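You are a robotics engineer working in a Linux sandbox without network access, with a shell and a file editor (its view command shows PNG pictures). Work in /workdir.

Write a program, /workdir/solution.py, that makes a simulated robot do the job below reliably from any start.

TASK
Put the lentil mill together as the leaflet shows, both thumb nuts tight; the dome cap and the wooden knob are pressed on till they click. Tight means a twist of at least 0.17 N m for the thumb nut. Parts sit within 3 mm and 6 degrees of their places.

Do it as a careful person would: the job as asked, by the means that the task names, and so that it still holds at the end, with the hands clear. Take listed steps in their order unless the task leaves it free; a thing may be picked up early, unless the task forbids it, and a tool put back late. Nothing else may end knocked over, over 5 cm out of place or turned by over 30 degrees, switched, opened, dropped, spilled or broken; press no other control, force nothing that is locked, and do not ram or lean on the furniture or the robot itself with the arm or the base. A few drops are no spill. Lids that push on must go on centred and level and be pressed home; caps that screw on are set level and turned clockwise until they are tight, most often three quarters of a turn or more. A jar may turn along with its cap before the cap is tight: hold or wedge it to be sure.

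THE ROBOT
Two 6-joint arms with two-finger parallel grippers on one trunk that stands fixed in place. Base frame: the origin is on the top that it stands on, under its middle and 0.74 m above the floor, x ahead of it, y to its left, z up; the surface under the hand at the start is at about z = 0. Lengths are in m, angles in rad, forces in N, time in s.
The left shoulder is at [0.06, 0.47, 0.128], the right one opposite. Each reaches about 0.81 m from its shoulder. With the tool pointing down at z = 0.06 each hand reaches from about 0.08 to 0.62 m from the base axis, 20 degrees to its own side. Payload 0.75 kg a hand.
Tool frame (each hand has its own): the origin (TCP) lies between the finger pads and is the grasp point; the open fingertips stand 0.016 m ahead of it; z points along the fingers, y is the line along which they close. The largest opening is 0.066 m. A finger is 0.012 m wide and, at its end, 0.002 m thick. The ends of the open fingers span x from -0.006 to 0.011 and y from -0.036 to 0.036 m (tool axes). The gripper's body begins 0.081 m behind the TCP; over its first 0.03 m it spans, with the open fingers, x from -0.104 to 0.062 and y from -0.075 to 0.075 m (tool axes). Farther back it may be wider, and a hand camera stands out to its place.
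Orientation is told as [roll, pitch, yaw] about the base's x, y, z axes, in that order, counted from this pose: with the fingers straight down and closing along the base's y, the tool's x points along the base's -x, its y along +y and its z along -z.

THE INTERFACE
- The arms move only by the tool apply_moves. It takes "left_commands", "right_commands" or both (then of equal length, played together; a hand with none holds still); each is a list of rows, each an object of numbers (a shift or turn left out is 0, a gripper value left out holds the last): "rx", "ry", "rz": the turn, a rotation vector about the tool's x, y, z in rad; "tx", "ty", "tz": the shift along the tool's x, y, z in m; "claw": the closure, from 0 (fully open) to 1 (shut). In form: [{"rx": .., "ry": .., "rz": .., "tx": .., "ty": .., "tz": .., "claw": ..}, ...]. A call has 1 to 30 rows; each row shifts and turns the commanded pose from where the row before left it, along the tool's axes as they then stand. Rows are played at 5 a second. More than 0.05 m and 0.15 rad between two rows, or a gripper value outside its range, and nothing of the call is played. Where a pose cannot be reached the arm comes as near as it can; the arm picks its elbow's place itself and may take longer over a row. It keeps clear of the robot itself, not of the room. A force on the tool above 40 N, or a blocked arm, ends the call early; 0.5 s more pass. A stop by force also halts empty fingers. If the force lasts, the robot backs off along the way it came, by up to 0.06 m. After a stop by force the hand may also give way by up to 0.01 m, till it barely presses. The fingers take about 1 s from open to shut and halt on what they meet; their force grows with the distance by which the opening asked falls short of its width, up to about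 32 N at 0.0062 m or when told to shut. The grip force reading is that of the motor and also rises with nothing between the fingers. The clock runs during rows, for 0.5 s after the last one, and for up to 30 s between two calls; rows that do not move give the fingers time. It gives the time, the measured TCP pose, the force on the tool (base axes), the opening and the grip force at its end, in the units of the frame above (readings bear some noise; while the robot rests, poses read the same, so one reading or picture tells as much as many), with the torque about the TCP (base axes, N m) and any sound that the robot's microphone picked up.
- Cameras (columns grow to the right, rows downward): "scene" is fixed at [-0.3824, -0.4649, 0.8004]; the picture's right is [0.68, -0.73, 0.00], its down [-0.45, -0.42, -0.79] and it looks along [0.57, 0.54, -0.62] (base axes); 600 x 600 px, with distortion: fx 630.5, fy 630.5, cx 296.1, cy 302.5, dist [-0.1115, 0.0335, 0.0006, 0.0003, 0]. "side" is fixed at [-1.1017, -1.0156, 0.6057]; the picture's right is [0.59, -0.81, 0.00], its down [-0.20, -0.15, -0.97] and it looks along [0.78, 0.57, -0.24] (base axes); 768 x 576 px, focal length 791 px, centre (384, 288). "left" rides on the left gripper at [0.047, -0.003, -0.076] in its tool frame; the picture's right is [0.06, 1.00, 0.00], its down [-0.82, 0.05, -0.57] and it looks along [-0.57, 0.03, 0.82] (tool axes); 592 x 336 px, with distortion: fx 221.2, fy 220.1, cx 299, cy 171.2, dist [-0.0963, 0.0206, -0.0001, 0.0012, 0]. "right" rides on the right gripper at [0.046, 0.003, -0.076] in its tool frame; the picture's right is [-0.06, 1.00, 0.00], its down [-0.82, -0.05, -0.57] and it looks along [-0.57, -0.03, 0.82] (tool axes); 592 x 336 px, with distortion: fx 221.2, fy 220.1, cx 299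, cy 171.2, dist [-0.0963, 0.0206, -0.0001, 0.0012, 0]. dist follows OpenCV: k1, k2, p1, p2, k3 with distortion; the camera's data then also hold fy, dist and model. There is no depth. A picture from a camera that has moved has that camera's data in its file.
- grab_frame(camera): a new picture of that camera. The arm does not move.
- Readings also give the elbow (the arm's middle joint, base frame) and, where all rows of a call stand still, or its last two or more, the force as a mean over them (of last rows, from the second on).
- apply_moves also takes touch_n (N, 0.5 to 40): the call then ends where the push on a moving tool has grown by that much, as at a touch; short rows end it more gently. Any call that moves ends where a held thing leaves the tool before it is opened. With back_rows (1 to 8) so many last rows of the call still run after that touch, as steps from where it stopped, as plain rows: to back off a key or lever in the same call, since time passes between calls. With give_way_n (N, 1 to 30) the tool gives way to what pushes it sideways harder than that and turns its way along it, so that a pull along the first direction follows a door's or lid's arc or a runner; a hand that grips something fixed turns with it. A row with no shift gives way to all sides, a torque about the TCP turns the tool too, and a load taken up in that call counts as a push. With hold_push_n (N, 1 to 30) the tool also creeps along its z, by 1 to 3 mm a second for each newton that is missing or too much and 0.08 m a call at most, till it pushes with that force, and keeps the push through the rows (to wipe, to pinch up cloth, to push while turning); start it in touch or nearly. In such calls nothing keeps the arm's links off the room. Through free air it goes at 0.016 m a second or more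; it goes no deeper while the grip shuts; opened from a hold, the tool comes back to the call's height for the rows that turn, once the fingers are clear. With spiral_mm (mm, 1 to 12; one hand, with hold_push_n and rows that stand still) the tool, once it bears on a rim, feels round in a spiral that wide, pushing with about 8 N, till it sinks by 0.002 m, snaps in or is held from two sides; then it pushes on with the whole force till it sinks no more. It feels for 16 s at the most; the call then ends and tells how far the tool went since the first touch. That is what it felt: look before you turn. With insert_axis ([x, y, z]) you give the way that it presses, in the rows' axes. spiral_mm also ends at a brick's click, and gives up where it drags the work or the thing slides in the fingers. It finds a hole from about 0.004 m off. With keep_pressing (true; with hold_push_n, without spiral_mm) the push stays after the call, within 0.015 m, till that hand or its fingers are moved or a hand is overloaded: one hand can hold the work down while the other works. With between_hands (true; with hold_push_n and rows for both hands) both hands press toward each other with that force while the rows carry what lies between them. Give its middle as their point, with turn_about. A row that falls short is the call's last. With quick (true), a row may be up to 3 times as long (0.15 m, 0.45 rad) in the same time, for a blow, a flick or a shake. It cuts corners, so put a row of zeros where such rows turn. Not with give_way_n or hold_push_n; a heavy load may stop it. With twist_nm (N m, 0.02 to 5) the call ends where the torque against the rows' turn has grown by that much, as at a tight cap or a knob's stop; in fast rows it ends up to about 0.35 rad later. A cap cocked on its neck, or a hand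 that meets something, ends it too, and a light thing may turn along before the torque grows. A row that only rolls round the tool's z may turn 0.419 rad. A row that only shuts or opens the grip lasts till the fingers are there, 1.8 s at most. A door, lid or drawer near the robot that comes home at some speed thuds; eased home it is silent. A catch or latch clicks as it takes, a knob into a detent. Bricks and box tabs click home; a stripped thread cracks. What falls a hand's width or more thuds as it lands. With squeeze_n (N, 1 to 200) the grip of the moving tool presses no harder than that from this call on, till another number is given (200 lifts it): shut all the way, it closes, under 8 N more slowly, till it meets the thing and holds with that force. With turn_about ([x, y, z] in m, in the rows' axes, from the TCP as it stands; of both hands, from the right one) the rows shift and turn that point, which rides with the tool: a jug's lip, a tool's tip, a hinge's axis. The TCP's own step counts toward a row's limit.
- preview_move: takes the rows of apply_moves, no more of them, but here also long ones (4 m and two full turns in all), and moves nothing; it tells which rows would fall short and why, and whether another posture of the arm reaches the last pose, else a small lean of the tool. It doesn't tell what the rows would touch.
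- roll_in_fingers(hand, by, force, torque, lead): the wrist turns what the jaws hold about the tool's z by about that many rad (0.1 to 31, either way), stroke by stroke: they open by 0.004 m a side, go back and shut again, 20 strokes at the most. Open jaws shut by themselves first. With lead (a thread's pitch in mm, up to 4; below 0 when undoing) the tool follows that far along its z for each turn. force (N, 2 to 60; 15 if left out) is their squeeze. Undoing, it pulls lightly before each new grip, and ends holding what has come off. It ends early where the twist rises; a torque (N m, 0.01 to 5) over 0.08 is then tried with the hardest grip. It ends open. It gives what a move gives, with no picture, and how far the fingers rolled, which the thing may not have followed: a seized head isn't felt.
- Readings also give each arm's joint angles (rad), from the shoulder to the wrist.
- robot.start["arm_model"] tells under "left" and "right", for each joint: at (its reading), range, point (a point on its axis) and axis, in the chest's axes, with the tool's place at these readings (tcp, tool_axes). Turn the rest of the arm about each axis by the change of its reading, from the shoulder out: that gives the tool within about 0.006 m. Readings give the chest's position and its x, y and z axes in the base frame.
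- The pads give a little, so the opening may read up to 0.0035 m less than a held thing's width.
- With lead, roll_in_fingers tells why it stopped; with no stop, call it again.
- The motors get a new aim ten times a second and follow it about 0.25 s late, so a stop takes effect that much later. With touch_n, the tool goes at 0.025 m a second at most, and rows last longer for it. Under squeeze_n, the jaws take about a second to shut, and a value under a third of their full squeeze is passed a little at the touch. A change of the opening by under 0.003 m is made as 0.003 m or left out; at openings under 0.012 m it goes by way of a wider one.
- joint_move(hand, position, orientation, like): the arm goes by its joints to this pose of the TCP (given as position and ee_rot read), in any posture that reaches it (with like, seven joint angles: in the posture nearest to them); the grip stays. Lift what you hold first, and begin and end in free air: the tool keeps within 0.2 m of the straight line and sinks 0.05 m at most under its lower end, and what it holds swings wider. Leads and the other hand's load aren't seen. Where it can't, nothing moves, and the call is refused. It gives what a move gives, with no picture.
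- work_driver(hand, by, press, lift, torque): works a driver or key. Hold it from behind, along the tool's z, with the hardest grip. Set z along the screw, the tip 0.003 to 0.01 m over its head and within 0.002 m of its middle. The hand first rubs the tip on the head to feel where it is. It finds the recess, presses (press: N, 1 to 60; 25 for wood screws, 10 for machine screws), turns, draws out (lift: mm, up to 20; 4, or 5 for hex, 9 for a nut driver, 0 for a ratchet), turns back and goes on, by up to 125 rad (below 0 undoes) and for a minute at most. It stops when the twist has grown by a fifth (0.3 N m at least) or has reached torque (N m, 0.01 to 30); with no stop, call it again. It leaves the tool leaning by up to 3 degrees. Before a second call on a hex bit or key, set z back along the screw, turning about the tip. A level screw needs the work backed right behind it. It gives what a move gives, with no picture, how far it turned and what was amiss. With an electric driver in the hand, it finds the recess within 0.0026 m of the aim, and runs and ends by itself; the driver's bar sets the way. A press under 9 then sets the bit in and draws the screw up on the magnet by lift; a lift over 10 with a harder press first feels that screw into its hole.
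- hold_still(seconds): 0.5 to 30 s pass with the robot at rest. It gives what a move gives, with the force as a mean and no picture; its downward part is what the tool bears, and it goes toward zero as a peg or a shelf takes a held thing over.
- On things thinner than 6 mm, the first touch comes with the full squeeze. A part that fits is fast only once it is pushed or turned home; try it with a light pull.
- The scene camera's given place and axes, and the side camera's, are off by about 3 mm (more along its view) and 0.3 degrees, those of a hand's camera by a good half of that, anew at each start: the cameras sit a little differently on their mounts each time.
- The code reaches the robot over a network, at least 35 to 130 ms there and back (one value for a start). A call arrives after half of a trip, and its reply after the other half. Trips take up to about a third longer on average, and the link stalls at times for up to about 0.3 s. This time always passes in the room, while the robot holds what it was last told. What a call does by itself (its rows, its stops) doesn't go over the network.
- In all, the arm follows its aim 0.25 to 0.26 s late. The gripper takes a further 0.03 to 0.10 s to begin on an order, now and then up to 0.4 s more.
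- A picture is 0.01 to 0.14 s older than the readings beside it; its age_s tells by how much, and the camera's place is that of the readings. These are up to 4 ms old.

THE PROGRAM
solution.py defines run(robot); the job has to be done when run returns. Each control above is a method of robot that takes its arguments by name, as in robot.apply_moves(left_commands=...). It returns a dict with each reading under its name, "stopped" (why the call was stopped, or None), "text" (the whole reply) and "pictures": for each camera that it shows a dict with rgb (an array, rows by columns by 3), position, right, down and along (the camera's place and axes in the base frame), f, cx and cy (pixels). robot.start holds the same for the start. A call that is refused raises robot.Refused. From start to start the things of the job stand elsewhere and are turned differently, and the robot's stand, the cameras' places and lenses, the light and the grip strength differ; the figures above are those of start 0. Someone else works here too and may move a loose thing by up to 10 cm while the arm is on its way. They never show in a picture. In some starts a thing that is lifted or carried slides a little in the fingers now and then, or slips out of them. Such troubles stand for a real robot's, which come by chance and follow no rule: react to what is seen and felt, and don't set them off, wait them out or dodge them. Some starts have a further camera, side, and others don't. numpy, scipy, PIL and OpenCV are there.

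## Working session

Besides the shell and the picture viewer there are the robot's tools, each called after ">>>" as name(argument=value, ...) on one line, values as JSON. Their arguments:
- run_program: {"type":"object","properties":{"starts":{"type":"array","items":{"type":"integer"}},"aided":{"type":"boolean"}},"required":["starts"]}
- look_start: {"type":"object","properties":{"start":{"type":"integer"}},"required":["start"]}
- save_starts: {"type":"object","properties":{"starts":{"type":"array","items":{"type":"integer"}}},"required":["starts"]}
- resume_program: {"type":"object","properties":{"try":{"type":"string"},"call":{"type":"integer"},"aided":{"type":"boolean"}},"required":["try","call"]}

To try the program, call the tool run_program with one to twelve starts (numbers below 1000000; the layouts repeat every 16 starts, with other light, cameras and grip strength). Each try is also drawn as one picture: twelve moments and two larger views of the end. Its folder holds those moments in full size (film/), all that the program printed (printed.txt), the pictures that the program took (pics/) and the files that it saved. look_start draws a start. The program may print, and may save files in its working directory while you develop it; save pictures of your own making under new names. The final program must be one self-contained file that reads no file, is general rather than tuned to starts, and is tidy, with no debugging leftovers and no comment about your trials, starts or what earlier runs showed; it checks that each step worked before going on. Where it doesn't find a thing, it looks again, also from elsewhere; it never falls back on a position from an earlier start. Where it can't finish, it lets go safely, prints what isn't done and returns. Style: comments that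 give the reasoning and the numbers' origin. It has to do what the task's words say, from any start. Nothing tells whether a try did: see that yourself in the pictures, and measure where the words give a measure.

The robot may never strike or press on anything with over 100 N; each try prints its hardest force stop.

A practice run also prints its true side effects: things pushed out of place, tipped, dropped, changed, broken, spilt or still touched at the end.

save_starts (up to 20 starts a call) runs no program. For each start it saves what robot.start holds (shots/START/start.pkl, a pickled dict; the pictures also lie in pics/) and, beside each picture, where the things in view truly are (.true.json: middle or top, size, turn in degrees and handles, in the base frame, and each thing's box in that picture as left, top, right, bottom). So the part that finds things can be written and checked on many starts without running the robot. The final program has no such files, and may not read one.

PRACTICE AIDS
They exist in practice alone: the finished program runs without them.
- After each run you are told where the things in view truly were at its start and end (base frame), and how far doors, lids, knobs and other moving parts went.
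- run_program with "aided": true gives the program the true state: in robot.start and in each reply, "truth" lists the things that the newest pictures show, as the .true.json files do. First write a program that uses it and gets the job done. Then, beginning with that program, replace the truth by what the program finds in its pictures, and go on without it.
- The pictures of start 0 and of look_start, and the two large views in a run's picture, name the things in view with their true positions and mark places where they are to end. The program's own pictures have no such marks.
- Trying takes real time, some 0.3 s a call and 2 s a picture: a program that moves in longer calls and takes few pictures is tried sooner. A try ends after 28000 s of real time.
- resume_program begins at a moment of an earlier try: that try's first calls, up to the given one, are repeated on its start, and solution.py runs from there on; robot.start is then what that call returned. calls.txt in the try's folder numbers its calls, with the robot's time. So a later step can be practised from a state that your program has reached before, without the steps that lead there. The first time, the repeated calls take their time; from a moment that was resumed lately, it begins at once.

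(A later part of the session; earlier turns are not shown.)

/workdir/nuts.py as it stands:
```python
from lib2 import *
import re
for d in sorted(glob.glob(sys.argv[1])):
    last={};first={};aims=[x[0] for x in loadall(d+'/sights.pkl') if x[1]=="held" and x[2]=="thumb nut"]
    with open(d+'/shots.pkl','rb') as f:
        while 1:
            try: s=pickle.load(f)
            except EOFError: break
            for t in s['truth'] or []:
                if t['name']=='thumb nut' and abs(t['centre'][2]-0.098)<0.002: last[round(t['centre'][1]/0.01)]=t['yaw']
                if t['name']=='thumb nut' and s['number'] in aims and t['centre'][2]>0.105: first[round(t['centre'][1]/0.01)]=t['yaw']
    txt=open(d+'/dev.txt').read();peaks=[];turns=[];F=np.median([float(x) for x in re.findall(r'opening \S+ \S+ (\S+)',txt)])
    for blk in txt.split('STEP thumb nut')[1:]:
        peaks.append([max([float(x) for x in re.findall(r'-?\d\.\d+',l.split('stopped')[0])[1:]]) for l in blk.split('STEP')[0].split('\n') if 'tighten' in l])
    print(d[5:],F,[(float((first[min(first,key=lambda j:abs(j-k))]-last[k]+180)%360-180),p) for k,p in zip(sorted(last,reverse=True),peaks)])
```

>>> run_program(starts=[129,130,131,132,133,134,135,136,137,138,139,140], aided=true)

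```text
start 129: the program ran to its end; ended at 1316 s after 716 calls; force stops 0; side effects: none; picture: runs/037_start129/film.png
truly, at the start (base frame, m): flour drawer middle [0.366, 0.301, 0.019], turned -83.0 degrees; spindle middle [0.416, -0.093, 0.059], turned -100.0 degrees; cone burr middle [0.396, -0.167, 0.01], turned 67.0 degrees; ring burr middle [0.181, -0.051, 0.01], turned -142.0 degrees; hopper middle [0.371, 0.438, 0.018], turned 14.0 degrees; spacer collar middle [0.225, 0.045, 0.005], turned -36.0 degrees; mill crank middle [0.283, -0.086, 0.013], turned 12.0 degrees; thumb nut middle [0.204, 0.242, 0.008], turned 60.0 degrees; thumb nut middle [0.195, 0.146, 0.008], turned -59.0 degrees; dome cap middle [0.143, -0.131, 0.007], turned -61.0 degrees; wooden knob middle [0.263, -0.221, 0.015], turned -156.0 degrees; spindle block middle [0.416, -0.093, 0.009], turned -100.0 degrees; red tape gun middle [0.364, -0.365, 0.029], turned 0.0 degrees; mill leaflet middle [0.587, 0.139, 0.133], turned -91.0 degrees
truly, at the end (base frame, m): flour drawer middle [0.326, 0.069, 0.027], turned -90.0 degrees; spindle middle [0.345, 0.07, 0.098], turned -91.0 degrees; cone burr middle [0.345, 0.07, 0.076], turned 0.0 degrees; ring burr middle [0.346, 0.07, 0.076], turned -90.0 degrees; hopper middle [0.345, 0.069, 0.104], turned 90.0 degrees; spacer collar middle [0.345, 0.069, 0.127], turned -83.0 degrees; mill crank middle [0.344, 0.038, 0.143], turned -91.0 degrees; thumb nut middle [0.345, 0.0, 0.098], turned -8.0 degrees; thumb nut middle [0.345, 0.14, 0.098], turned -147.0 degrees; dome cap middle [0.344, 0.069, 0.151], turned -12.0 degrees; wooden knob middle [0.344, 0.004, 0.155], turned -102.0 degrees; wheat box middle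 [0.382, -0.491, 0.02], turned -92.0 degrees; red tape gun middle [0.364, -0.365, 0.029], turned 0.0 degrees; mung bean box middle [0.308, -0.491, 0.02], turned -88.0 degrees; cress seed box middle [0.456, -0.491, 0.02], turned -94.0 degrees; brown carton left wall middle [0.35, -0.645, 0.011], turned to 2.0 degrees (shut 90.0, open 0.0)
truly, parts that move: brown carton left wall turns from 90 (shut) to 0 (open) degrees: 2 at the start, 2 to 2 on the way, 2 at the end
The mill is put together.

start 130: the program ran to its end; ended at 1160 s after 629 calls; force stops 0; side effects: none; picture: runs/037_start130/film.png
truly, at the start (base frame, m): flour drawer middle [0.192, 0.134, 0.019], turned 3.0 degrees; spindle middle [0.377, -0.127, 0.059], turned -111.0 degrees; cone burr middle [0.268, -0.084, 0.01], turned 51.0 degrees; ring burr middle [0.184, 0.007, 0.01], turned -34.0 degrees; hopper middle [0.254, 0.347, 0.018], turned 147.0 degrees; spacer collar middle [0.429, 0.126, 0.005], turned 83.0 degrees; mill crank middle [0.24, -0.241, 0.013], turned 168.0 degrees; thumb nut middle [0.428, 0.194, 0.008], turned -164.0 degrees; thumb nut middle [0.382, 0.242, 0.008], turned -101.0 degrees; dome cap middle [0.271, -0.13, 0.007], turned -1.0 degrees; wooden knob middle [0.395, -0.25, 0.015], turned 77.0 degrees; spindle block middle [0.377, -0.127, 0.009], turned -111.0 degrees; mill leaflet middle [0.591, 0.018, 0.133], turned -98.0 degrees; red tape gun middle [0.364, -0.365, 0.029], turned 0.0 degrees
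truly, at the end (base frame, m): flour drawer middle [0.326, 0.069, 0.027], turned -90.0 degrees; spindle middle [0.345, 0.07, 0.098], turned -91.0 degrees; cone burr middle [0.345, 0.07, 0.076], turned -90.0 degrees; ring burr middle [0.346, 0.07, 0.076], turned 90.0 degrees; hopper middle [0.346, 0.07, 0.104], turned 90.0 degrees; spacer collar middle [0.345, 0.07, 0.128], turned 24.0 degrees; mill crank middle [0.345, 0.038, 0.143], turned -91.0 degrees; thumb nut middle [0.345, 0.14, 0.098], turned 92.0 degrees; thumb nut middle [0.345, 0.0, 0.098], turned 158.0 degrees; dome cap middle [0.346, 0.07, 0.151], turned 29.0 degrees; wooden knob middle [0.345, 0.005, 0.155], turned 167.0 degrees; wheat box middle [0.382, -0.491, 0.02], turned -92.0 degrees; mung bean box middle [0.308, -0.491, 0.02], turned -88.0 degrees; red tape gun middle [0.364, -0.365, 0.029], turned 0.0 degrees; cress seed box middle [0.456, -0.491, 0.02], turned -94.0 degrees; red pepper tin middle [0.232, -0.491, 0.02], turned -90.0 degrees
truly, parts that move: brown carton left wall turns from 90 (shut) to 0 (open) degrees: 2 at the start, 2 to 2 on the way, 2 at the end; brown carton left bottom flap turns from 90 (shut) to 0 (open) degrees: 0 at the start, 0 to 0 on the way, 0 at the end
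The mill is put together.

start 131: the program ran to its end; ended at 1362 s after 746 calls; force stops 0; side effects: none; picture: runs/037_start131/film.png
truly, at the start (base frame, m): flour drawer middle [0.236, 0.251, 0.019], turned -106.0 degrees; spindle middle [0.288, -0.087, 0.059], turned -88.0 degrees; cone burr middle [0.23, 0.014, 0.01], turned 3.0 degrees; ring burr middle [0.33, -0.258, 0.01], turned 80.0 degrees; hopper middle [0.412, 0.326, 0.018], turned 1.0 degrees; spacer collar middle [0.47, -0.198, 0.005], turned -4.0 degrees; mill crank middle [0.185, 0.074, 0.013], turned 95.0 degrees; thumb nut middle [0.45, 0.204, 0.008], turned 112.0 degrees; thumb nut middle [0.462, 0.132, 0.008], turned -93.0 degrees; dome cap middle [0.392, -0.076, 0.007], turned -164.0 degrees; wooden knob middle [0.239, -0.156, 0.015], turned -104.0 degrees; spindle block middle [0.288, -0.087, 0.009], turned -88.0 degrees; mill leaflet middle [0.61, 0.014, 0.133], turned -90.0 degrees; red tape gun middle [0.364, -0.365, 0.029], turned 0.0 degrees
truly, at the end (base frame, m): flour drawer middle [0.326, 0.07, 0.027], turned -90.0 degrees; spindle middle [0.345, 0.069, 0.098], turned -88.0 degrees; cone burr middle [0.345, 0.07, 0.076], turned -88.0 degrees; ring burr middle [0.345, 0.07, 0.076], turned 90.0 degrees; hopper middle [0.345, 0.069, 0.104], turned 90.0 degrees; spacer collar middle [0.345, 0.069, 0.128], turned -111.0 degrees; mill crank middle [0.346, 0.037, 0.143], turned -88.0 degrees; thumb nut middle [0.345, 0.0, 0.098], turned 17.0 degrees; thumb nut middle [0.345, 0.14, 0.098], turned -180.0 degrees; dome cap middle [0.345, 0.068, 0.152], turned 4.0 degrees; wooden knob middle [0.347, 0.003, 0.154], turned -177.0 degrees; wheat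 box middle [0.382, -0.491, 0.02], turned -92.0 degrees; red tape gun middle [0.364, -0.365, 0.029], turned 0.0 degrees; mung bean box middle [0.308, -0.491, 0.02], turned -88.0 degrees; cress seed box middle [0.456, -0.491, 0.02], turned -94.0 degrees; red pepper tin middle [0.232, -0.491, 0.02], turned -90.0 degrees
Mishap with the wooden knob: the knob does not go onto its pin
Mishap with the wooden knob: the knob does not go onto its pin
The mill is put together.

start 132: the program ran to its end; ended at 1143 s after 607 calls; force stops 0; side effects: none; picture: runs/037_start132/film.png
truly, at the start (base frame, m): flour drawer middle [0.212, 0.166, 0.019], turned -168.0 degrees; spindle middle [0.436, -0.083, 0.059], turned -107.0 degrees; cone burr middle [0.136, 0.05, 0.01], turned -53.0 degrees; ring burr middle [0.255, -0.099, 0.01], turned -169.0 degrees; hopper middle [0.238, 0.349, 0.018], turned -34.0 degrees; spacer collar middle [0.375, -0.27, 0.005], turned -171.0 degrees; mill crank middle [0.148, -0.16, 0.013], turned 92.0 degrees; thumb nut middle [0.448, 0.194, 0.008], turned 62.0 degrees; thumb nut middle [0.242, 0.062, 0.008], turned 110.0 degrees; dome cap middle [0.449, 0.135, 0.007], turned 3.0 degrees; wooden knob middle [0.318, -0.072, 0.015], turned -24.0 degrees; spindle block middle [0.436, -0.083, 0.009], turned -107.0 degrees; mill leaflet middle [0.584, 0.121, 0.133], turned -89.0 degrees; red tape gun middle [0.364, -0.365, 0.029], turned 0.0 degrees
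truly, at the end (base frame, m): flour drawer middle [0.326, 0.069, 0.027], turned -90.0 degrees; spindle middle [0.345, 0.07, 0.098], turned -90.0 degrees; cone burr middle [0.345, 0.07, 0.076], turned -180.0 degrees; ring burr middle [0.345, 0.07, 0.076], turned -90.0 degrees; hopper middle [0.345, 0.069, 0.104], turned -90.0 degrees; spacer collar middle [0.345, 0.069, 0.127], turned -4.0 degrees; mill crank middle [0.345, 0.037, 0.143], turned -90.0 degrees; thumb nut middle [0.345, 0.14, 0.098], turned -73.0 degrees; thumb nut middle [0.345, 0.0, 0.098], turned 97.0 degrees; dome cap middle [0.345, 0.069, 0.151], turned -57.0 degrees; wooden knob middle [0.345, 0.004, 0.155], turned -9.0 degrees; wheat box middle [0.382, -0.491, 0.02], turned -92.0 degrees; red tape gun middle [0.364, -0.365, 0.029], turned 0.0 degrees; mung bean box middle [0.308, -0.491, 0.02], turned -88.0 degrees; cress seed box middle [0.456, -0.491, 0.02], turned -94.0 degrees; red pepper tin middle [0.232, -0.491, 0.02], turned -90.0 degrees
The mill is put together.

start 133: the program ran to its end; ended at 1276 s after 653 calls; force stops 0; side effects: none; picture: runs/037_start133/film.png
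truly, at the start (base frame, m): flour drawer middle [0.187, 0.189, 0.019], turned -106.0 degrees; spindle middle [0.404, -0.115, 0.059], turned -63.0 degrees; cone burr middle [0.438, 0.117, 0.01], turned 85.0 degrees; ring burr middle [0.097, 0.025, 0.01], turned -84.0 degrees; hopper middle [0.339, 0.375, 0.018], turned -124.0 degrees; spacer collar middle [0.249, -0.02, 0.005], turned 177.0 degrees; mill crank middle [0.293, -0.204, 0.013], turned 92.0 degrees; thumb nut middle [0.288, 0.225, 0.008], turned 163.0 degrees; thumb nut middle [0.195, -0.012, 0.008], turned -151.0 degrees; dome cap middle [0.527, -0.212, 0.007], turned 142.0 degrees; wooden knob middle [0.357, -0.213, 0.015], turned -6.0 degrees; spindle block middle [0.404, -0.115, 0.009], turned -63.0 degrees; mill leaflet middle [0.62, 0.122, 0.133], turned -89.0 degrees; red tape gun middle [0.364, -0.365, 0.029], turned 0.0 degrees
truly, at the end (base frame, m): flour drawer middle [0.326, 0.07, 0.027], turned -90.0 degrees; spindle middle [0.345, 0.07, 0.098], turned -87.0 degrees; cone burr middle [0.345, 0.069, 0.076], turned 3.0 degrees; ring burr middle [0.344, 0.07, 0.076], turned 90.0 degrees; hopper middle [0.345, 0.069, 0.104], turned -90.0 degrees; spacer collar middle [0.345, 0.069, 0.127], turned 119.0 degrees; mill crank middle [0.345, 0.037, 0.143], turned -89.0 degrees; thumb nut middle [0.345, 0.0, 0.098], turned 66.0 degrees; thumb nut middle [0.345, 0.14, 0.098], turned 15.0 degrees; dome cap middle [0.345, 0.069, 0.152], turned 11.0 degrees; wooden knob middle [0.346, 0.004, 0.155], turned 133.0 degrees; wheat box middle [0.382, -0.491, 0.02], turned -92.0 degrees; red tape gun middle [0.364, -0.365, 0.029], turned 0.0 degrees; mung bean box middle [0.308, -0.491, 0.02], turned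 -88.0 degrees; cress seed box middle [0.456, -0.491, 0.02], turned -94.0 degrees; red pepper tin middle [0.232, -0.491, 0.02], turned -90.0 degrees
Mishap with the wooden knob: the crank is not where the knob belongs
The mill is put together.

start 134: the program ran to its end; ended at 1217 s after 661 calls; force stops 0; side effects: none; picture: runs/037_start134/film.png
truly, at the start (base frame, m): flour drawer middle [0.188, 0.213, 0.019], turned 44.0 degrees; spindle middle [0.446, -0.087, 0.059], turned -110.0 degrees; cone burr middle [0.29, -0.204, 0.01], turned 121.0 degrees; ring burr middle [0.213, -0.078, 0.01], turned -31.0 degrees; hopper middle [0.457, 0.378, 0.018], turned -100.0 degrees; spacer collar middle [0.235, -0.195, 0.005], turned 108.0 degrees; mill crank middle [0.435, -0.242, 0.013], turned -90.0 degrees; thumb nut middle [0.191, 0.327, 0.008], turned 25.0 degrees; thumb nut middle [0.205, 0.008, 0.008], turned 106.0 degrees; dome cap middle [0.215, -0.152, 0.007], turned 60.0 degrees; wooden knob middle [0.451, 0.031, 0.015], turned 7.0 degrees; spindle block middle [0.446, -0.087, 0.009], turned -110.0 degrees; red tape gun middle [0.364, -0.365, 0.029], turned 0.0 degrees; mill leaflet middle [0.616, 0.02, 0.133], turned -89.0 degrees; mung bean box middle [0.308, -0.491, 0.02], turned -88.0 degrees; wheat box middle [0.382, -0.491, 0.02], turned -92.0 degrees
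truly, at the end (base frame, m): flour drawer middle [0.326, 0.069, 0.027], turned -89.0 degrees; spindle middle [0.345, 0.07, 0.098], turned -89.0 degrees; cone burr middle [0.345, 0.07, 0.076], turned -180.0 degrees; ring burr middle [0.345, 0.07, 0.076], turned 90.0 degrees; hopper middle [0.345, 0.07, 0.104], turned -90.0 degrees; spacer collar middle [0.345, 0.069, 0.128], turned -54.0 degrees; mill crank middle [0.345, 0.037, 0.143], turned -90.0 degrees; thumb nut middle [0.345, 0.0, 0.098], turned -65.0 degrees; thumb nut middle [0.345, 0.14, 0.098], turned 16.0 degrees; dome cap middle [0.345, 0.069, 0.152], turned -104.0 degrees; wooden knob middle [0.344, 0.004, 0.154], turned -71.0 degrees; wheat box middle [0.382, -0.491, 0.02], turned -92.0 degrees; red tape gun middle [0.364, -0.365, 0.029], turned 0.0 degrees; mung bean box middle [0.308, -0.491, 0.02], turned -88.0 degrees; cress seed box middle [0.456, -0.491, 0.02], turned -94.0 degrees; red pepper tin middle [0.232, -0.491, 0.02], turned -90.0 degrees
Mishap with the cone burr: the cone burr is not where it was
The mill is put together.

start 135: the program ran to its end; ended at 1145 s after 638 calls; force stops 0; side effects: none; picture: runs/037_start135/film.png
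truly, at the start (base frame, m): flour drawer middle [0.208, 0.161, 0.019], turned -161.0 degrees; spindle middle [0.389, -0.097, 0.059], turned -123.0 degrees; cone burr middle [0.439, 0.088, 0.01], turned -171.0 degrees; ring burr middle [0.205, 0.034, 0.01], turned -83.0 degrees; hopper middle [0.342, 0.331, 0.018], turned -4.0 degrees; spacer collar middle [0.264, -0.253, 0.005], turned -138.0 degrees; mill crank middle [0.382, -0.239, 0.013], turned -29.0 degrees; thumb nut middle [0.324, 0.438, 0.008], turned -154.0 degrees; thumb nut middle [0.396, 0.225, 0.008], turned -39.0 degrees; dome cap middle [0.295, -0.113, 0.007], turned -172.0 degrees; wooden knob middle [0.052, -0.12, 0.015], turned -25.0 degrees; spindle block middle [0.389, -0.097, 0.009], turned -123.0 degrees; mill leaflet middle [0.604, 0.087, 0.133], turned -84.0 degrees; red tape gun middle [0.364, -0.365, 0.029], turned 0.0 degrees
truly, at the end (base frame, m): flour drawer middle [0.326, 0.07, 0.027], turned -90.0 degrees; spindle middle [0.345, 0.069, 0.098], turned -90.0 degrees; cone burr middle [0.345, 0.07, 0.076], turned 90.0 degrees; ring burr middle [0.346, 0.07, 0.076], turned 90.0 degrees; hopper middle [0.345, 0.07, 0.104], turned 90.0 degrees; spacer collar middle [0.345, 0.069, 0.127], turned 27.0 degrees; mill crank middle [0.345, 0.037, 0.143], turned -90.0 degrees; thumb nut middle [0.345, 0.0, 0.098], turned 72.0 degrees; thumb nut middle [0.345, 0.14, 0.098], turned -129.0 degrees; dome cap middle [0.345, 0.069, 0.152], turned -173.0 degrees; wooden knob middle [0.346, 0.004, 0.155], turned -86.0 degrees; wheat box middle [0.382, -0.491, 0.02], turned -92.0 degrees; mung bean box middle [0.308, -0.491, 0.02], turned -88.0 degrees; red tape gun middle [0.364, -0.365,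 0.029], turned 0.0 degrees; cress seed box middle [0.456, -0.491, 0.02], turned -94.0 degrees; red pepper tin middle [0.232, -0.491, 0.02], turned -90.0 degrees
The mill is put together.

start 136: the program ran to its end; ended at 1067 s after 593 calls; force stops 0; side effects: none; picture: runs/037_start136/film.png
truly, at the start (base frame, m): flour drawer middle [0.158, 0.227, 0.019], turned -49.0 degrees; spindle middle [0.307, -0.009, 0.059], turned -108.0 degrees; cone burr middle [0.454, 0.055, 0.01], turned -156.0 degrees; ring burr middle [0.449, 0.17, 0.01], turned 155.0 degrees; hopper middle [0.231, 0.397, 0.018], turned -133.0 degrees; spacer collar middle [0.412, -0.138, 0.005], turned -126.0 degrees; mill crank middle [0.207, -0.014, 0.013], turned -5.0 degrees; thumb nut middle [0.37, 0.372, 0.008], turned -115.0 degrees; thumb nut middle [0.478, 0.26, 0.008], turned -65.0 degrees; dome cap middle [0.206, -0.118, 0.007], turned -128.0 degrees; wooden knob middle [0.181, 0.122, 0.015], turned -169.0 degrees; mung bean box middle [0.308, -0.391, 0.02], turned -88.0 degrees; red pepper tin middle [0.232, -0.391, 0.02], turned -90.0 degrees; brown carton left bottom flap middle [0.258, -0.545, 0.011], turned to 0.0 degrees (shut 90.0, open 0.0); wheat box middle [0.382, -0.391, 0.02], turned -92.0 degrees; brown carton left wall middle [0.35, -0.545, 0.011], turned to 2.0 degrees (shut 90.0, open 0.0)
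truly, at the end (base frame, m): flour drawer middle [0.326, 0.171, 0.027], turned -90.0 degrees; spindle middle [0.345, 0.17, 0.098], turned -89.0 degrees; cone burr middle [0.345, 0.17, 0.076], turned -179.0 degrees; ring burr middle [0.345, 0.17, 0.076], turned 90.0 degrees; hopper middle [0.344, 0.169, 0.104], turned -90.0 degrees; spacer collar middle [0.345, 0.17, 0.127], turned 155.0 degrees; mill crank middle [0.345, 0.138, 0.143], turned -89.0 degrees; thumb nut middle [0.345, 0.24, 0.098], turned 155.0 degrees; thumb nut middle [0.345, 0.1, 0.098], turned -153.0 degrees; dome cap middle [0.345, 0.169, 0.151], turned -51.0 degrees; wooden knob middle [0.345, 0.104, 0.155], turned 147.0 degrees; wheat box middle [0.382, -0.391, 0.02], turned -92.0 degrees; mung bean box middle [0.308, -0.391, 0.02], turned -88.0 degrees; cress seed box middle [0.456, -0.391, 0.02], turned -94.0 degrees; brown carton left wall middle [0.35, -0.545, 0.011], turned to 2.0 degrees (shut 90.0, open 0.0); brown carton left top flap middle [0.442, -0.545, 0.011], turned to 0.0 degrees (shut 90.0, open 0.0)
truly, parts that move: brown carton left bottom flap turns from 90 (shut) to 0 (open) degrees: 0 at the start, 0 to 0 on the way, 0 at the end; brown carton left wall turns from 90 (shut) to 0 (open) degrees: 2 at the start, 2 to 2 on the way, 2 at the end; brown carton left top flap turns from 90 (shut) to 0 (open) degrees: 0 at the start, 0 to 0 on the way, 0 at the end
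Mishap with the spindle: the spindle is not where it was
The mill is put together.

start 137: the program ran to its end; ended at 1206 s after 637 calls; force stops 0; side effects: none; picture: runs/037_start137/film.png
truly, at the start (base frame, m): flour drawer middle [0.202, 0.224, 0.019], turned 104.0 degrees; spindle middle [0.404, -0.074, 0.059], turned -89.0 degrees; cone burr middle [0.23, 0.103, 0.01], turned 110.0 degrees; ring burr middle [0.304, -0.121, 0.01], turned 14.0 degrees; hopper middle [0.302, 0.425, 0.018], turned 176.0 degrees; spacer collar middle [0.401, -0.219, 0.005], turned -65.0 degrees; mill crank middle [0.403, -0.141, 0.013], turned -23.0 degrees; thumb nut middle [0.379, 0.242, 0.008], turned 34.0 degrees; thumb nut middle [0.207, 0.021, 0.008], turned 124.0 degrees; dome cap middle [0.233, -0.243, 0.007], turned 128.0 degrees; wooden knob middle [0.221, -0.062, 0.015], turned 76.0 degrees; spindle block middle [0.404, -0.074, 0.009], turned -89.0 degrees; mill leaflet middle [0.568, -0.019, 0.133], turned -92.0 degrees; red tape gun middle [0.364, -0.365, 0.029], turned 0.0 degrees
truly, at the end (base frame, m): flour drawer middle [0.326, 0.069, 0.027], turned -90.0 degrees; spindle middle [0.345, 0.07, 0.098], turned -88.0 degrees; cone burr middle [0.345, 0.07, 0.076], turned 91.0 degrees; ring burr middle [0.346, 0.07, 0.076], turned 90.0 degrees; hopper middle [0.346, 0.07, 0.104], turned -90.0 degrees; spacer collar middle [0.346, 0.069, 0.127], turned -151.0 degrees; mill crank middle [0.346, 0.037, 0.143], turned -90.0 degrees; thumb nut middle [0.345, 0.0, 0.098], turned -69.0 degrees; thumb nut middle [0.345, 0.14, 0.098], turned 38.0 degrees; dome cap middle [0.346, 0.069, 0.152], turned -67.0 degrees; wooden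 knob middle [0.346, 0.004, 0.155], turned 177.0 degrees; wheat box middle [0.382, -0.491, 0.02], turned -92.0 degrees; red tape gun middle [0.364, -0.365, 0.029], turned 0.0 degrees; mung bean box middle [0.308, -0.491, 0.02], turned -88.0 degrees; cress seed box middle [0.456, -0.491, 0.02], turned -94.0 degrees; brown carton left wall middle [0.35, -0.645, 0.011], turned to 2.0 degrees (shut 90.0, open 0.0)
truly, parts that move: brown carton left top flap turns from 90 (shut) to 0 (open) degrees: 0 at the start, 0 to 0 on the way, 0 at the end; brown carton left wall turns from 90 (shut) to 0 (open) degrees: 2 at the start, 2 to 2 on the way, 2 at the end
Mishap with the flour drawer: the cone burr is not where it was
The mill is put together.

start 138: the program ran to its end; ended at 1369 s after 723 calls; force stops 0; side effects: none; picture: runs/037_start138/film.png
truly, at the start (base frame, m): flour drawer middle [0.168, 0.179, 0.019], turned -7.0 degrees; spindle middle [0.386, -0.073, 0.059], turned -89.0 degrees; cone burr middle [0.389, -0.145, 0.01], turned -136.0 degrees; ring burr middle [0.132, -0.056, 0.01], turned 162.0 degrees; hopper middle [0.327, 0.391, 0.018], turned -39.0 degrees; spacer collar middle [0.376, 0.25, 0.005], turned -157.0 degrees; mill crank middle [0.189, -0.161, 0.013], turned 137.0 degrees; thumb nut middle [0.272, -0.114, 0.008], turned -144.0 degrees; thumb nut middle [0.261, 0.036, 0.008], turned 21.0 degrees; dome cap middle [0.219, 0.045, 0.007], turned 160.0 degrees; wooden knob middle [0.27, -0.025, 0.015], turned 165.0 degrees; spindle block middle [0.386, -0.073, 0.009], turned -89.0 degrees; mill leaflet middle [0.617, 0.153, 0.133], turned -90.0 degrees; red tape gun middle [0.364, -0.365, 0.029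], turned 0.0 degrees
truly, at the end (base frame, m): flour drawer middle [0.326, 0.069, 0.027], turned -90.0 degrees; spindle middle [0.345, 0.07, 0.098], turned -90.0 degrees; cone burr middle [0.345, 0.07, 0.076], turned 180.0 degrees; ring burr middle [0.346, 0.07, 0.076], turned -90.0 degrees; hopper middle [0.346, 0.07, 0.104], turned -90.0 degrees; spacer collar middle [0.346, 0.07, 0.127], turned 139.0 degrees; mill crank middle [0.346, 0.038, 0.143], turned -90.0 degrees; thumb nut middle [0.345, 0.14, 0.098], turned 26.0 degrees; thumb nut middle [0.345, 0.0, 0.098], turned -110.0 degrees; dome cap middle [0.346, 0.069, 0.151], turned 130.0 degrees; wooden knob middle [0.346, 0.005, 0.155], turned 13.0 degrees; wheat box middle [0.382, -0.491, 0.02], turned -92.0 degrees; red tape gun middle [0.364, -0.365, 0.029], turned 0.0 degrees; mung bean box middle [0.308, -0.491, 0.02], turned -88.0 degrees; cress seed box middle [0.456, -0.491, 0.02], turned -94.0 degrees; brown carton left wall middle [0.35, -0.645, 0.011], turned to 2.0 degrees (shut 90.0, open 0.0)
truly, parts that move: brown carton left wall turns from 90 (shut) to 0 (open) degrees: 2 at the start, 2 to 2 on the way, 2 at the end; brown carton left top flap turns from 90 (shut) to 0 (open) degrees: 0 at the start, 0 to 0 on the way, 0 at the end; brown carton left bottom flap turns from 90 (shut) to 0 (open) degrees: 0 at the start, 0 to 0 on the way, 0 at the end
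Mishap with the ring burr: stopped in row 6 (left hand): the held thing left the tool
The mill is put together.

start 139: the program ran to its end; ended at 1203 s after 657 calls; force stops 0; side effects: none; picture: runs/037_start139/film.png
truly, at the start (base frame, m): flour drawer middle [0.411, 0.22, 0.019], turned -30.0 degrees; spindle middle [0.349, -0.132, 0.059], turned -79.0 degrees; cone burr middle [0.199, -0.013, 0.01], turned -105.0 degrees; ring burr middle [0.167, -0.123, 0.01], turned 51.0 degrees; hopper middle [0.401, 0.39, 0.018], turned 121.0 degrees; spacer collar middle [0.251, 0.03, 0.005], turned 78.0 degrees; mill crank middle [0.276, -0.261, 0.013], turned 7.0 degrees; thumb nut middle [0.269, -0.086, 0.008], turned -122.0 degrees; thumb nut middle [0.227, 0.151, 0.008], turned 166.0 degrees; dome cap middle [0.396, -0.242, 0.007], turned 4.0 degrees; wooden knob middle [0.419, -0.173, 0.015], turned 150.0 degrees; spindle block middle [0.349, -0.132, 0.009], turned -79.0 degrees; mill leaflet middle [0.585, 0.06, 0.133], turned -92.0 degrees; red tape gun middle [0.364, -0.365, 0.029], turned 0.0 degrees
truly, at the end (base frame, m): flour drawer middle [0.326, 0.069, 0.027], turned -90.0 degrees; spindle middle [0.345, 0.069, 0.098], turned -89.0 degrees; cone burr middle [0.345, 0.069, 0.076], turned 1.0 degrees; ring burr middle [0.346, 0.07, 0.076], turned 90.0 degrees; hopper middle [0.345, 0.069, 0.104], turned 90.0 degrees; spacer collar middle [0.345, 0.069, 0.128], turned -177.0 degrees; mill crank middle [0.345, 0.037, 0.143], turned -89.0 degrees; thumb nut middle [0.345, 0.0, 0.098], turned -116.0 degrees; thumb nut middle [0.345, 0.14, 0.098], turned 76.0 degrees; dome cap middle [0.345, 0.068, 0.152], turned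 -82.0 degrees; wooden knob middle [0.346, 0.003, 0.154], turned -92.0 degrees; wheat box middle [0.382, -0.491, 0.02], turned -92.0 degrees; red tape gun middle [0.364, -0.365, 0.029], turned 0.0 degrees; mung bean box middle [0.308, -0.491, 0.02], turned -88.0 degrees; cress seed box middle [0.456, -0.491, 0.02], turned -94.0 degrees; red pepper tin middle [0.232, -0.491, 0.02], turned -90.0 degrees
The mill is put together.

start 140: the program ran to its end; ended at 1427 s after 790 calls; force stops 0; side effects: none; picture: runs/037_start140/film.png
truly, at the start (base frame, m): flour drawer middle [0.154, 0.159, 0.019], turned -102.0 degrees; spindle middle [0.367, -0.077, 0.059], turned -89.0 degrees; cone burr middle [0.462, -0.251, 0.01], turned -24.0 degrees; ring burr middle [0.352, -0.155, 0.01], turned 4.0 degrees; hopper middle [0.237, 0.38, 0.018], turned 124.0 degrees; spacer collar middle [0.45, -0.159, 0.005], turned 113.0 degrees; mill crank middle [0.262, -0.094, 0.013], turned -52.0 degrees; thumb nut middle [0.235, 0.02, 0.008], turned -88.0 degrees; thumb nut middle [0.471, 0.38, 0.008], turned 80.0 degrees; dome cap middle [0.095, 0.003, 0.007], turned -28.0 degrees; wooden knob middle [0.082, -0.143, 0.015], turned 160.0 degrees; spindle block middle [0.367, -0.077, 0.009], turned -89.0 degrees; mill leaflet middle [0.594, 0.085, 0.133], turned -94.0 degrees; red tape gun middle [0.364, -0.365, 0.029], turned 0.0 degrees
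truly, at the end (base frame, m): flour drawer middle [0.326, 0.069, 0.027], turned -90.0 degrees; spindle middle [0.345, 0.07, 0.098], turned -89.0 degrees; cone burr middle [0.345, 0.07, 0.076], turned -179.0 degrees; ring burr middle [0.345, 0.07, 0.076], turned 90.0 degrees; hopper middle [0.346, 0.07, 0.104], turned 90.0 degrees; spacer collar middle [0.345, 0.07, 0.127], turned -49.0 degrees; mill crank middle [0.346, 0.038, 0.143], turned -89.0 degrees; thumb nut middle [0.345, 0.0, 0.098], turned -129.0 degrees; thumb nut middle [0.345, 0.14, 0.098], turned 0.0 degrees; dome cap middle [0.346, 0.069, 0.151], turned 43.0 degrees; wooden knob middle [0.347, 0.005, 0.155], turned -138.0 degrees; wheat box middle [0.382, -0.491, 0.02], turned -92.0 degrees; red tape gun middle [0.364, -0.365, 0.029], turned 0.0 degrees; mung bean box middle [0.308, -0.491, 0.02], turned -88.0 degrees; cress seed box middle [0.456, -0.491, 0.02], turned -94.0 degrees; brown carton left wall middle [0.35, -0.645, 0.011], turned to 2.0 degrees (shut 90.0, open 0.0)
truly, parts that move: brown carton left wall turns from 90 (shut) to 0 (open) degrees: 2 at the start, 2 to 2 on the way, 2 at the end; brown carton left top flap turns from 90 (shut) to 0 (open) degrees: 0 at the start, 0 to 0 on the way, 0 at the end
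Mishap with the flour drawer: the dome cap is not to be found
The mill is put together.
```

```bash
cd /workdir && cp old/final_033.py solution.py; export PYTHONPATH=/workdir:$PYTHONPATH OPENBLAS_NUM_THREADS=1; grep -H "spindle turn" runs/037_start*/dev.txt | cut -c1-150; python3 nuts.py 'runs/037*'; grep -H -E "TROUBLE|DROPPED|SLID" runs/037_start*/dev.txt | cut -c1-230
```

```text
runs/037_start129/dev.txt:   spindle turn 0.0 75.578 24.143 75.578 [-90.0]
runs/037_start130/dev.txt:   spindle turn 0.0 98.521 30.554 98.521 [-91.0]
runs/037_start131/dev.txt:   spindle turn 3.0 103.732 32.049 102.188 [-87.0]
runs/037_start132/dev.txt:   spindle turn 3.0 100.716 34.718 84.175 [-85.0]
runs/037_start133/dev.txt:   spindle turn 0.0 50.896 5.783 50.896 [-92.0]
runs/037_start134/dev.txt:   spindle turn 0.0 113.527 38.62 113.527 [-89.0]
runs/037_start135/dev.txt:   spindle turn 0.0 92.802 33.012 92.802 [-91.0]
runs/037_start136/dev.txt:   spindle turn -3.0 70.516 32.798 68.585 [-91.0]
runs/037_start137/dev.txt:   spindle turn 0.0 79.586 27.298 79.586 [-90.0]
runs/037_start138/dev.txt:   spindle turn -3.0 76.988 14.228 76.539 [-91.0]
runs/037_start139/dev.txt:   spindle turn 0.0 104.297 32.125 104.297 [-90.0]
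runs/037_start140/dev.txt:   spindle turn 0.0 68.253 16.157 68.253 [-90.0]
037_start129 26.0 [(28.0, [0.35]), (24.0, [0.28, 0.28])]
037_start130 32.95 [(29.0, [0.41, 0.34]), (27.0, [0.35])]
037_start131 25.9 [(27.0, [0.3]), (21.0, [0.24, 0.24])]
037_start132 32.9 [(31.0, [0.45]), (28.0, [0.34])]
037_start133 30.0 [(27.0, [0.3]), (36.0, [0.34])]
037_start134 33.1 [(30.0, [0.28, 0.39]), (27.0, [0.32, 0.34])]
037_start135 33.0 [(30.0, [0.33]), (30.0, [0.38])]
037_start136 30.0 [(26.0, [0.23, 0.26]), (29.0, [0.39])]
037_start137 31.15 [(26.0, [0.38]), (28.0, [0.27, 0.37])]
037_start138 32.9 [(25.0, [0.38, 0.33]), (23.0, [0.25, 0.24])]
037_start139 29.75 [(27.0, [0.36]), (25.0, [0.32])]
037_start140 28.0 [(21.0, [0.25, 0.19, 0.26]), (25.0, [0.2, 0.25, 0.25])]
runs/037_start129/dev.txt:   SLID 0.453 2
runs/037_start129/dev.txt:   SLID 0.271 1
runs/037_start129/dev.txt:   SLID 0.26 2
runs/037_start129/dev.txt:   SLID 0.339 2
runs/037_start129/dev.txt:   SLID 0.592 2
runs/037_start130/dev.txt:   SLID 0.528 2
runs/037_start131/dev.txt:   SLID 0.445 1
runs/037_start131/dev.txt:   SLID 0.359 2
runs/037_start131/dev.txt:   SLID 0.553 3
runs/037_start131/dev.txt:   SLID 0.434 2
runs/037_start131/dev.txt:   SLID 0.63 1
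runs/037_start131/dev.txt:TROUBLE the knob does not go onto its pin ['advance:2859', 'seat_part:2782', 'set_knob:2655']
runs/037_start131/dev.txt:TROUBLE the knob does not go onto its pin ['advance:2859', 'seat_part:2782', 'set_knob:2655']
runs/037_start132/dev.txt:   SLID 0.207 1
runs/037_start132/dev.txt:   SLID 0.186 1
runs/037_start132/dev.txt:   SLID 0.583 2
runs/037_start133/dev.txt:   SLID 0.376 1
runs/037_start133/dev.txt:   SLID 0.443 2
runs/037_start133/dev.txt:   SLID 0.495 1
runs/037_start133/dev.txt:TROUBLE the crank is not where the knob belongs ['advance:2859', 'lower:2319', 'take_aim:2285']
runs/037_start134/dev.txt:   SLID 0.325 2
runs/037_start134/dev.txt:TROUBLE the cone burr is not where it was ['advance:2870', 'fetch:2771', 'shift:2725', 'take:2190']
runs/037_start134/dev.txt:   SLID 0.625 1
runs/037_start135/dev.txt:   SLID 0.487 1
runs/037_start136/dev.txt:TROUBLE the spindle is not where it was ['advance:2870', 'fetch:2775', 'take:2190']
runs/037_start136/dev.txt:   SLID 0.383 1
runs/037_start137/dev.txt:TROUBLE the cone burr is not where it was ['advance:2870', 'fetch:2761', 'shift:2725', 'take:2190']
runs/037_start137/dev.txt:   SLID 0.419 2
runs/037_start137/dev.txt:   SLID 0.465 1
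runs/037_start138/dev.txt:TROUBLE stopped in row 6 (left hand): the held thing left the tool; the commanded pose is now the measured one ['advance:2870', 'fetch:2775', 'take:2200', 'glide:1122', 'play:1064']
runs/037_start138/dev.txt:   DROPPED ring burr [178.2  77.6  32.3]
runs/037_start138/dev.txt:   SLID 0.498 2
runs/037_start138/dev.txt:   SLID 0.77 2
runs/037_start139/dev.txt:   SLID 0.346 1
runs/037_start139/dev.txt:   SLID 0.542 1
runs/037_start139/dev.txt:   SLID 0.474 1
runs/037_start140/dev.txt:TROUBLE the dome cap is not to be found ['advance:2862', 'search:1920']
runs/037_start140/dev.txt:   SLID 0.419 1
runs/037_start140/dev.txt:   SLID 0.578 2
runs/037_start140/dev.txt:   SLID 0.363 2
runs/037_start140/dev.txt:   SLID 0.327 2
runs/037_start140/dev.txt:   SLID 0.537 2
runs/037_start140/dev.txt:   SLID 0.341 2
```

```bash
cd /workdir && grep -n -A70 "STEP.*wooden knob" runs/037_start131/dev.txt | cut -c1-200 | head -110
```

```text
394:STEP wooden knob loose 1 1084.0
395-  shift wooden knob right [ 0.  0. 18.] 0.027 0.045 0.799 [220.  40.]
396-   #95 loose 0.75 145 [ 241.4 -155.9   -0.1] 0  T[239, -156, 15] -104 0
397-   arrive [0.5 1.1 1.7] [ 1.2 -1.  -2.9]
398-   arrive [-0.2  0.5  1.2] [2.8 0.  6.1]
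399-   opening 24.8 26.6 26.1
400-   #96 held 0.76 104 [ 240.6 -155.4    1. ] 0 [ 0.7  0.6 -1.1  1.6 -1.5  3.8] T[238, -155, 15] -103 0
401-   #97 held 0.75 107 [221.   41.8  32.7] 0 [ 0.1  0.  -0.   0.5 -2.2  0.1] T[219, 42, 46] -103 1
402-   set down [-0.2  1.2 -0.6  3.5  0.4  2.2]
403-   CHECK wooden knob loose 608
404-ROUND wooden knob loose 2 1112.6
405-  plan wooden knob 0.799 [array([ -11.5, -165.1]), array([-11.5, -59.8])]
406-   #98 loose 0.7 149 [219.7  38.6   0.3] 0  T[218, 40, 15] -103 0
407-   arrive [-1.8 -0.1  2.7] [-0.3  1.5 -5.1]
408-   arrive [ 0.5 -0.3 -1. ] [-1.4 -1.1 -0.5]
409-   opening 25.3 26.6 26.4
410-   #99 held 0.74 125 [219.2  39.4  -0.5] 0 [ 1.6 -0.4  0.7  0.  -2.2  0.2] T[217, 40, 15] -103 0
411-   CHECK wooden knob held 620
412-ROUND wooden knob held 3 1135.0
413-   #100 held 0.72 124 [343.7   3.8 169.7] 105 [-0.1 -0.1  0.2  0.4 -3.5 -2.9] T[341, 4, 184] 2 0
414-   #100 aim 0.71 67 [ 0.2 -0.2  0.1  0.1  0.1  0.2] 
415-   #100 crank 0.76 148 [ 0.1 -0.   0.2 -0.1 -0.3  7.1] 
416-   #101 held 0.75 125 [347.6   2.8 157.6] 105 [ 0.1  0.  -0.  -0.1 -0.2  0.8] T[345, 3, 172] 2 1
417-   #101 aim 0.73 64 [ 0.3 -0.2  0.3 -0.   0.2  0.3] 
418-   #101 crank 0.79 123 [ 0.3 -0.1  0.2 -1.  -0.3  6.1] 
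419-   settle 0 [-0.2  0.3  3.5]
420-   settle 1 [ 0.4 -2.   0.6]
421-   settle 2 [-0.1 -1.7 -1.6]
422-   settle 3 [-0.6 -0.3 -1.6]
423-   over [ 0.5  0.4 17.9 -3.8 -2.6  0.1]
424-   dipped [ 2.1 -1.6 10.1  2.3 -0.9  1.8] [ 0.8 -1.3  4.4] 
425-   sunk 1.5 [ 1.5 -0.8  1.3  3.7 -1.   3.2] [  7.9 -12.5   3.9] 
426-   #102 crank 0.8 99 [ 0.3 -0.4  0.2 -0.3 -1.  24.4] 
427-   knob on 1.811 None
428-TROUBLE the knob does not go onto its pin ['advance:2859', 'seat_part:2782', 'set_knob:2655']
429-ROUND wooden knob held 4 1158.5
430-   #103 held 0.76 125 [349.8   2.8 144.1] 105 [ 0.1  0.  -0.1 -0.2  0.7  1.2] T[347, 3, 159] 2 1
431-   #104 held 0.8 126 [221.8  -2.3  30.5] 90 [ 0.2  0.1 -0.2 -0.8  6.6  5.7] T[219, -1, 45] -13 1
432-   set down [-1.  -0.6  0.3  7.2 -0.   1.5]
433-   tight route -1.305
434-   #105 crank 0.64 359 [ 0.  -0.8 -0.2 -5.2 -3.6 35. ] 
435-   CHECK wooden knob loose 646
436-ROUND wooden knob loose 5 1179.7
437-  plan wooden knob 0.778 [array([ -11.5, -165.1]), array([-11.5, -59.8])]
438-   #106 loose 0.69 150 [220.1  -0.2   0.2] 90  T[218, 1, 15] -13 0
439-   arrive [ 2.  -2.6  2.7] [-11.1  -5.5   2.6]
440-   arrive [-0.7  2.5 -2.8] [10.1  5.7  3.4]
441-   arrive [ 0.2 -0.8  1.7] [ 1.1  0.8 -5.2]
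442-   opening 25.0 26.6 26.1
443-   #107 held 0.72 123 [220.3  -0.6  -0.1] 90 [ 1.7 -0.4  0.2  0.1 -2.5 -5.1] T[218, 0, 15] -12 0
444-   CHECK wooden knob held 660
445-ROUND wooden knob held 6 1202.3
446-   #108 held 0.65 124 [344.2   3.4 169.8] -166 [-0.1 -0.   0.2  0.1 -4.1 -0.5] T[342, 4, 184] 92 0
447-   #108 aim 0.7 68 [ 0.1  0.2 -0.  -0.3  0.   0.1] 
448-   #108 crank 0.7 148 [ 0.1 -0.7  0.2 -0.4 -1.3 37.1] 
449-   #109 held 0.73 124 [349.9   2.9 157.3] -165 [-0.   0.  -0.  -0.3 -0.5  2.1] T[347, 3, 172] 93 1
450-   #109 aim 0.77 66 [ 0.2  0.   0.2 -0.2  0.1  0.3] 
451-   #109 crank 0.77 123 [ 0.2 -0.7  0.3 -1.7 -0.  35.4] 
452-   settle 0 [0.1 1.  3.4]
453-   settle 1 [ 0.4 -3.  -0.4]
454-   settle 2 [ 0.4 -0.2  0.4]
455-   over [-0.4  0.3 15.9 -2.3 -2.8 -0.7]
456-   dipped [-0.4 -0.9  9.4  1.6  2.2  1.3] [-5.3  7.4 -1.7] 
457-   sunk 1.5 [  0.7  -1.6   6.5 -11.   -6.1   0.5] [  5.7 -11.1   6.5] 
458-   #110 crank 0.79 113 [ 0.7 -0.3  0.2 50.2  0.4 40.6] 
459-   knob on 6.774 2.853
460-TROUBLE the knob does not go onto its pin ['advance:2859', 'seat_part:2782', 'set_knob:2655']
461-ROUND wooden knob held 7 1223.0
462-   #111 held 0.76 124 [351.3   2.4 149.5] -165 [ 0.  -0.  -0.   0.1  0.6 -1. ] T[349, 3, 164] 93 0
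463-   #112 held 0.79 124 [221.8  -3.1  32.7] -180 [-0.1 -0.   0.   0.4 -0.4 -2.6] T[219, -2, 47] 78 0
464-   set down [-0.  -0.2  0.6  2.5  4.4  1.1]
```

```bash
cd /workdir && grep -n -A32 "STEP.*wooden knob" runs/037_start133/dev.txt | cut -c1-160; echo; grep -n -B40 -A25 "TROUBLE" runs/037_start140/dev.txt | cut -c1-170; grep -h "knob on" runs/03[127]*/dev.txt | tr '\n' ';' | cut -c1-1500
```

```text
360:STEP wooden knob loose 1 1073.2
361-  shift wooden knob right [ 0.  0. 18.] 0.027 0.045 0.601 [220.  40.]
362-   #89 loose 0.79 144 [ 355.8 -210.5    1.5] 0  T[357, -213, 15] -6 0
363-   #90 loose 0.74 144 [ 355.8 -210.5    1.5] 0  T[357, -213, 15] -6 0
364-   arrive [-0.   1.3  1.5] [ 5.3  0.5 -0.6]
365-   opening 25.0 26.6 29.7
366-   #91 held 0.71 98 [ 355.6 -210.7    2.7] 0 [ 1.4  0.8 -1.3  1.2 -1.1  3.4] T[357, -212, 15] -6 0
367-   #92 held 0.58 99 [223.7  43.2  32.8] 30 [ 0.   0.  -0.2 -0.2 -2.8  0. ] T[223, 41, 47] 24 1
368-   set down [-1.4  0.4 -1.  -3.9  6.5  4.7]
369-   CHECK wooden knob loose 563
370-ROUND wooden knob loose 2 1102.3
371-  plan wooden knob 0.6 [array([-11.5, -75.3]), array([-11.5, -59.9])]
372-   #93 loose 0.62 167 [221.2  40.2   0.6] 30  T[221, 40, 15] 24 0
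373-   arrive [ 0.3 -0.3  2. ] [-2.9 -5.2 -2.8]
374-   arrive [-1.2  0.2  0.5] [-0.8  2.5 -2.3]
375-   opening 25.4 26.6 30.3
376-   #94 held 0.57 121 [221.6  39.7  -0. ] 27 [ 0.3  0.8  0.9 -0.6 -1.6 49.7] T[222, 39, 15] 24 0
377-   CHECK wooden knob held 574
378-ROUND wooden knob held 3 1122.9
379-   #95 held 0.56 121 [340.8   6.1 170.2] 44 [-0.3 -0.1  0.5  0.2 -4.7 -0.9] T[340, 4, 184] 42 0
380-   #95 aim 0.53 71 [ 1.  -0.1  0.3 -0.3  1.   1.2] 
381-   #95 crank 0.45 205 [  0.1  -0.6   0.3  -0.7  -0.8 -18.6] 
382-   #96 held 0.67 122 [343.5   5.5 157.6] 45 [-0.1  0.1  0.1 -0.5 -1.5  3.6] T[343, 4, 172] 43 1
383-   #96 aim 0.56 71 [ 0.8  0.1  0.3 -0.4  0.7  0.9] 
384-   #96 crank 0.45 181 [  0.1  -0.6   0.2   1.7   2.8 -15.9] 
385-TROUBLE the crank is not where the knob belongs ['advance:2859', 'lower:2319', 'take_aim:2285']
386-ROUND wooden knob held 4 1130.1
387-   #97 held 0.69 122 [342.8   5.3 157.5] 45 [ 0.1 -0.  -0.1 -0.3 -1.8  2. ] T[343, 4, 172] 43 1
388-   #98 held 0.69 122 [222.6 -42.   33.5] 30 [-0.3 -0.   0.1  0.4 -2.5 -2.2] T[221, -42, 48] 28 0
389-   set down [ 0.1 -0.4  0.6 -2.6  5.9  3.2]
390-   #99 crank 0.46 360 [  0.4  -0.4   0.2  -2.9  -0.1 -19.5] 
391-   CHECK wooden knob loose 593
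392-ROUND wooden knob loose 5 1152.2

41-   search 26 ['dome cap'] []
42-   tour right [ 500. -180.] 0.255 2.851
43-   search 27 ['dome cap'] []
44-   tour left [500. 360.] 0.213 2.541
45-   search 28 ['dome cap'] []
46-   tour left [200. 480.] 0.275 2.235
47-   search 29 ['dome cap'] []
48-   tour left [200.  60.] 0.199 2.011
49-   search 30 ['dome cap'] []
50-   tour right [ 260. -300.] 0.148 1.79
51-   search 31 ['dome cap'] []
52-   tour right [200.   0.] 0.129 1.649
53-   search 32 ['dome cap'] []
54-   tour left [380. 360.] 0.096 1.504
55-   search 33 ['dome cap'] []
56-   tour left [200. 180.] 0.098 1.398
57-   search 34 ['dome cap'] []
58-   tour left [500. 360.] 0.08 1.305
59-   search 35 ['dome cap'] []
60-   tour left [260. 420.] 0.085 1.212
61-   search 36 ['dome cap'] []
62-   tour left [200. 120.] 0.075 1.126
63-   search 37 ['dome cap'] []
64-   tour right [ 500. -240.] 0.061 1.037
65-   search 38 ['dome cap'] []
66-   tour right [ 140. -240.] 0.082 0.946
67-   search 39 ['dome cap'] []
68-   tour right [ 320. -180.] 0.061 0.882
69-   search 40 ['dome cap'] []
70-   tour right [ 140. -240.] 0.057 0.823
71-   search 41 ['dome cap'] []
72-   tour right [200.   0.] 0.047 0.769
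73-   search 42 ['dome cap'] []
74-   tour left [200. 180.] 0.04 0.709
75-   search 43 ['dome cap'] []
76-   tour left [440. 120.] 0.049 0.654
77-   search 44 ['dome cap'] []
78-   tour left [200. 480.] 0.039 0.609
79-   search 45 ['dome cap'] []
80-   tour left [500. 480.] 0.04 0.564
81:TROUBLE the dome cap is not to be found ['advance:2862', 'search:1920']
82-ROUND flour drawer loose 10 349.3
83-   search 0 ['dome cap'] []
84-   tour left [200.  60.] 20.193 41.885
85-   search 1 [] [('dome cap', 60, 22, 100)]
86-   search 2 [] [('dome cap', 60, 99, 100)]
87-   search 3 [] []
88-found 3 ring(358,-155)0.70/0.4 hopper(239,378)0.70/0.4 crank(249,-69)0.70/0.4 spindle(374,-78)0.70/0.5 drawer(128,163)0.65/0.7 cone(468,-253)0.70/0.4 nut(474,381)0.70/
89-   CHECK flour drawer loose 176
90-ROUND flour drawer loose 11 375.8
91-  shift thumb nut right [ 0.  0. 15.] 0.024 0.042 1.123 [220. -20.]
92-   #51 loose 0.7 146 [241.3  19.6   1.5] 0  T[235, 20, 8] -88 0
93-   arrive [0.7 2.4 2.1] [ 5.6 -1.1 -2.3]
94-   arrive [-0.8 -1.6 -0.6] [-1.8  1.1  1.6]
95-   arrive [ 0.6  0.3 -0.6] [-3.  -0.8  1.8]
96-   opening 22.0 23.7 27.8
97-   #52 held 0.76 86 [242.2  20.5   1.6] 0 [-0.7  0.3 -0.   0.3 -0.2  0.8] T[235, 21, 8] -89 0
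98-   #53 held 0.63 87 [222.6 -18.8  18.1] 29 [-0.1  0.   0.1  0.2  0.3  0. ] T[216, -18, 24] -60 1
99-   set down [-1.6  1.2 -1.4  6.7 -0.8  2.2]
100-   CHECK flour drawer loose 194
101-ROUND flour drawer loose 12 404.4
102-  shift flour drawer left [42. 26. 25.] 0.004 0.022 1.585 [180.  132.9]
103-   #54 loose 0.63 252 [127.4 162.3   0. ] -12  T[154, 159, 19] -102 0
104-   arrive [ 1.5 -0.9  2. ] [-7.9 -0.9 -1.3]
105-   arrive [ 0.6 -1.  -0.4] [-0.1 -0.9  3.1]
106-   opening 3.1 4.2 28.3
   knob on 3.318 9.581;   knob on 0.771 12.284;   knob on 1.472 11.216;   knob on 1.451 10.589;   knob on 0.655 12.218;   knob on -0.304 12.211;   knob on 2.933 10.105;   knob on 0.543 12.047;   knob on -2.005 13.138;   knob on 8.143 1.349;   knob on -0.581 13.11;   knob on 0.568 12.356;   knob on -0.053 12.673;   knob on 6.0 6.696;   knob on 6.955 6.472;   knob on -1.055 13.25;   knob on 0.053 12.863;   knob on -1.677 14.43;   knob on 1.651 11.471;   knob on -0.91 12.806;   knob on 1.288 11.736;   knob on -0.813 13.209;   knob on 1.468 11.935;   knob on 2.403 9.978;   knob on 1.321 9.683;   knob on -0.24 10.782;   knob on -0.054 12.689;   knob on 1.811 None;   knob on 6.774 2.853;   knob on 2.238 11.031;   knob on 3.07 9.546;   knob on 0.51 9.254;   knob on -1.347 12.305;   knob on -0.092 12.686;   knob on -0.19 13.47;   knob on 1.066 12.459;   knob on 2.268 10.85;   knob on -0.697 13.196;   knob on -2.45 12.951;
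```

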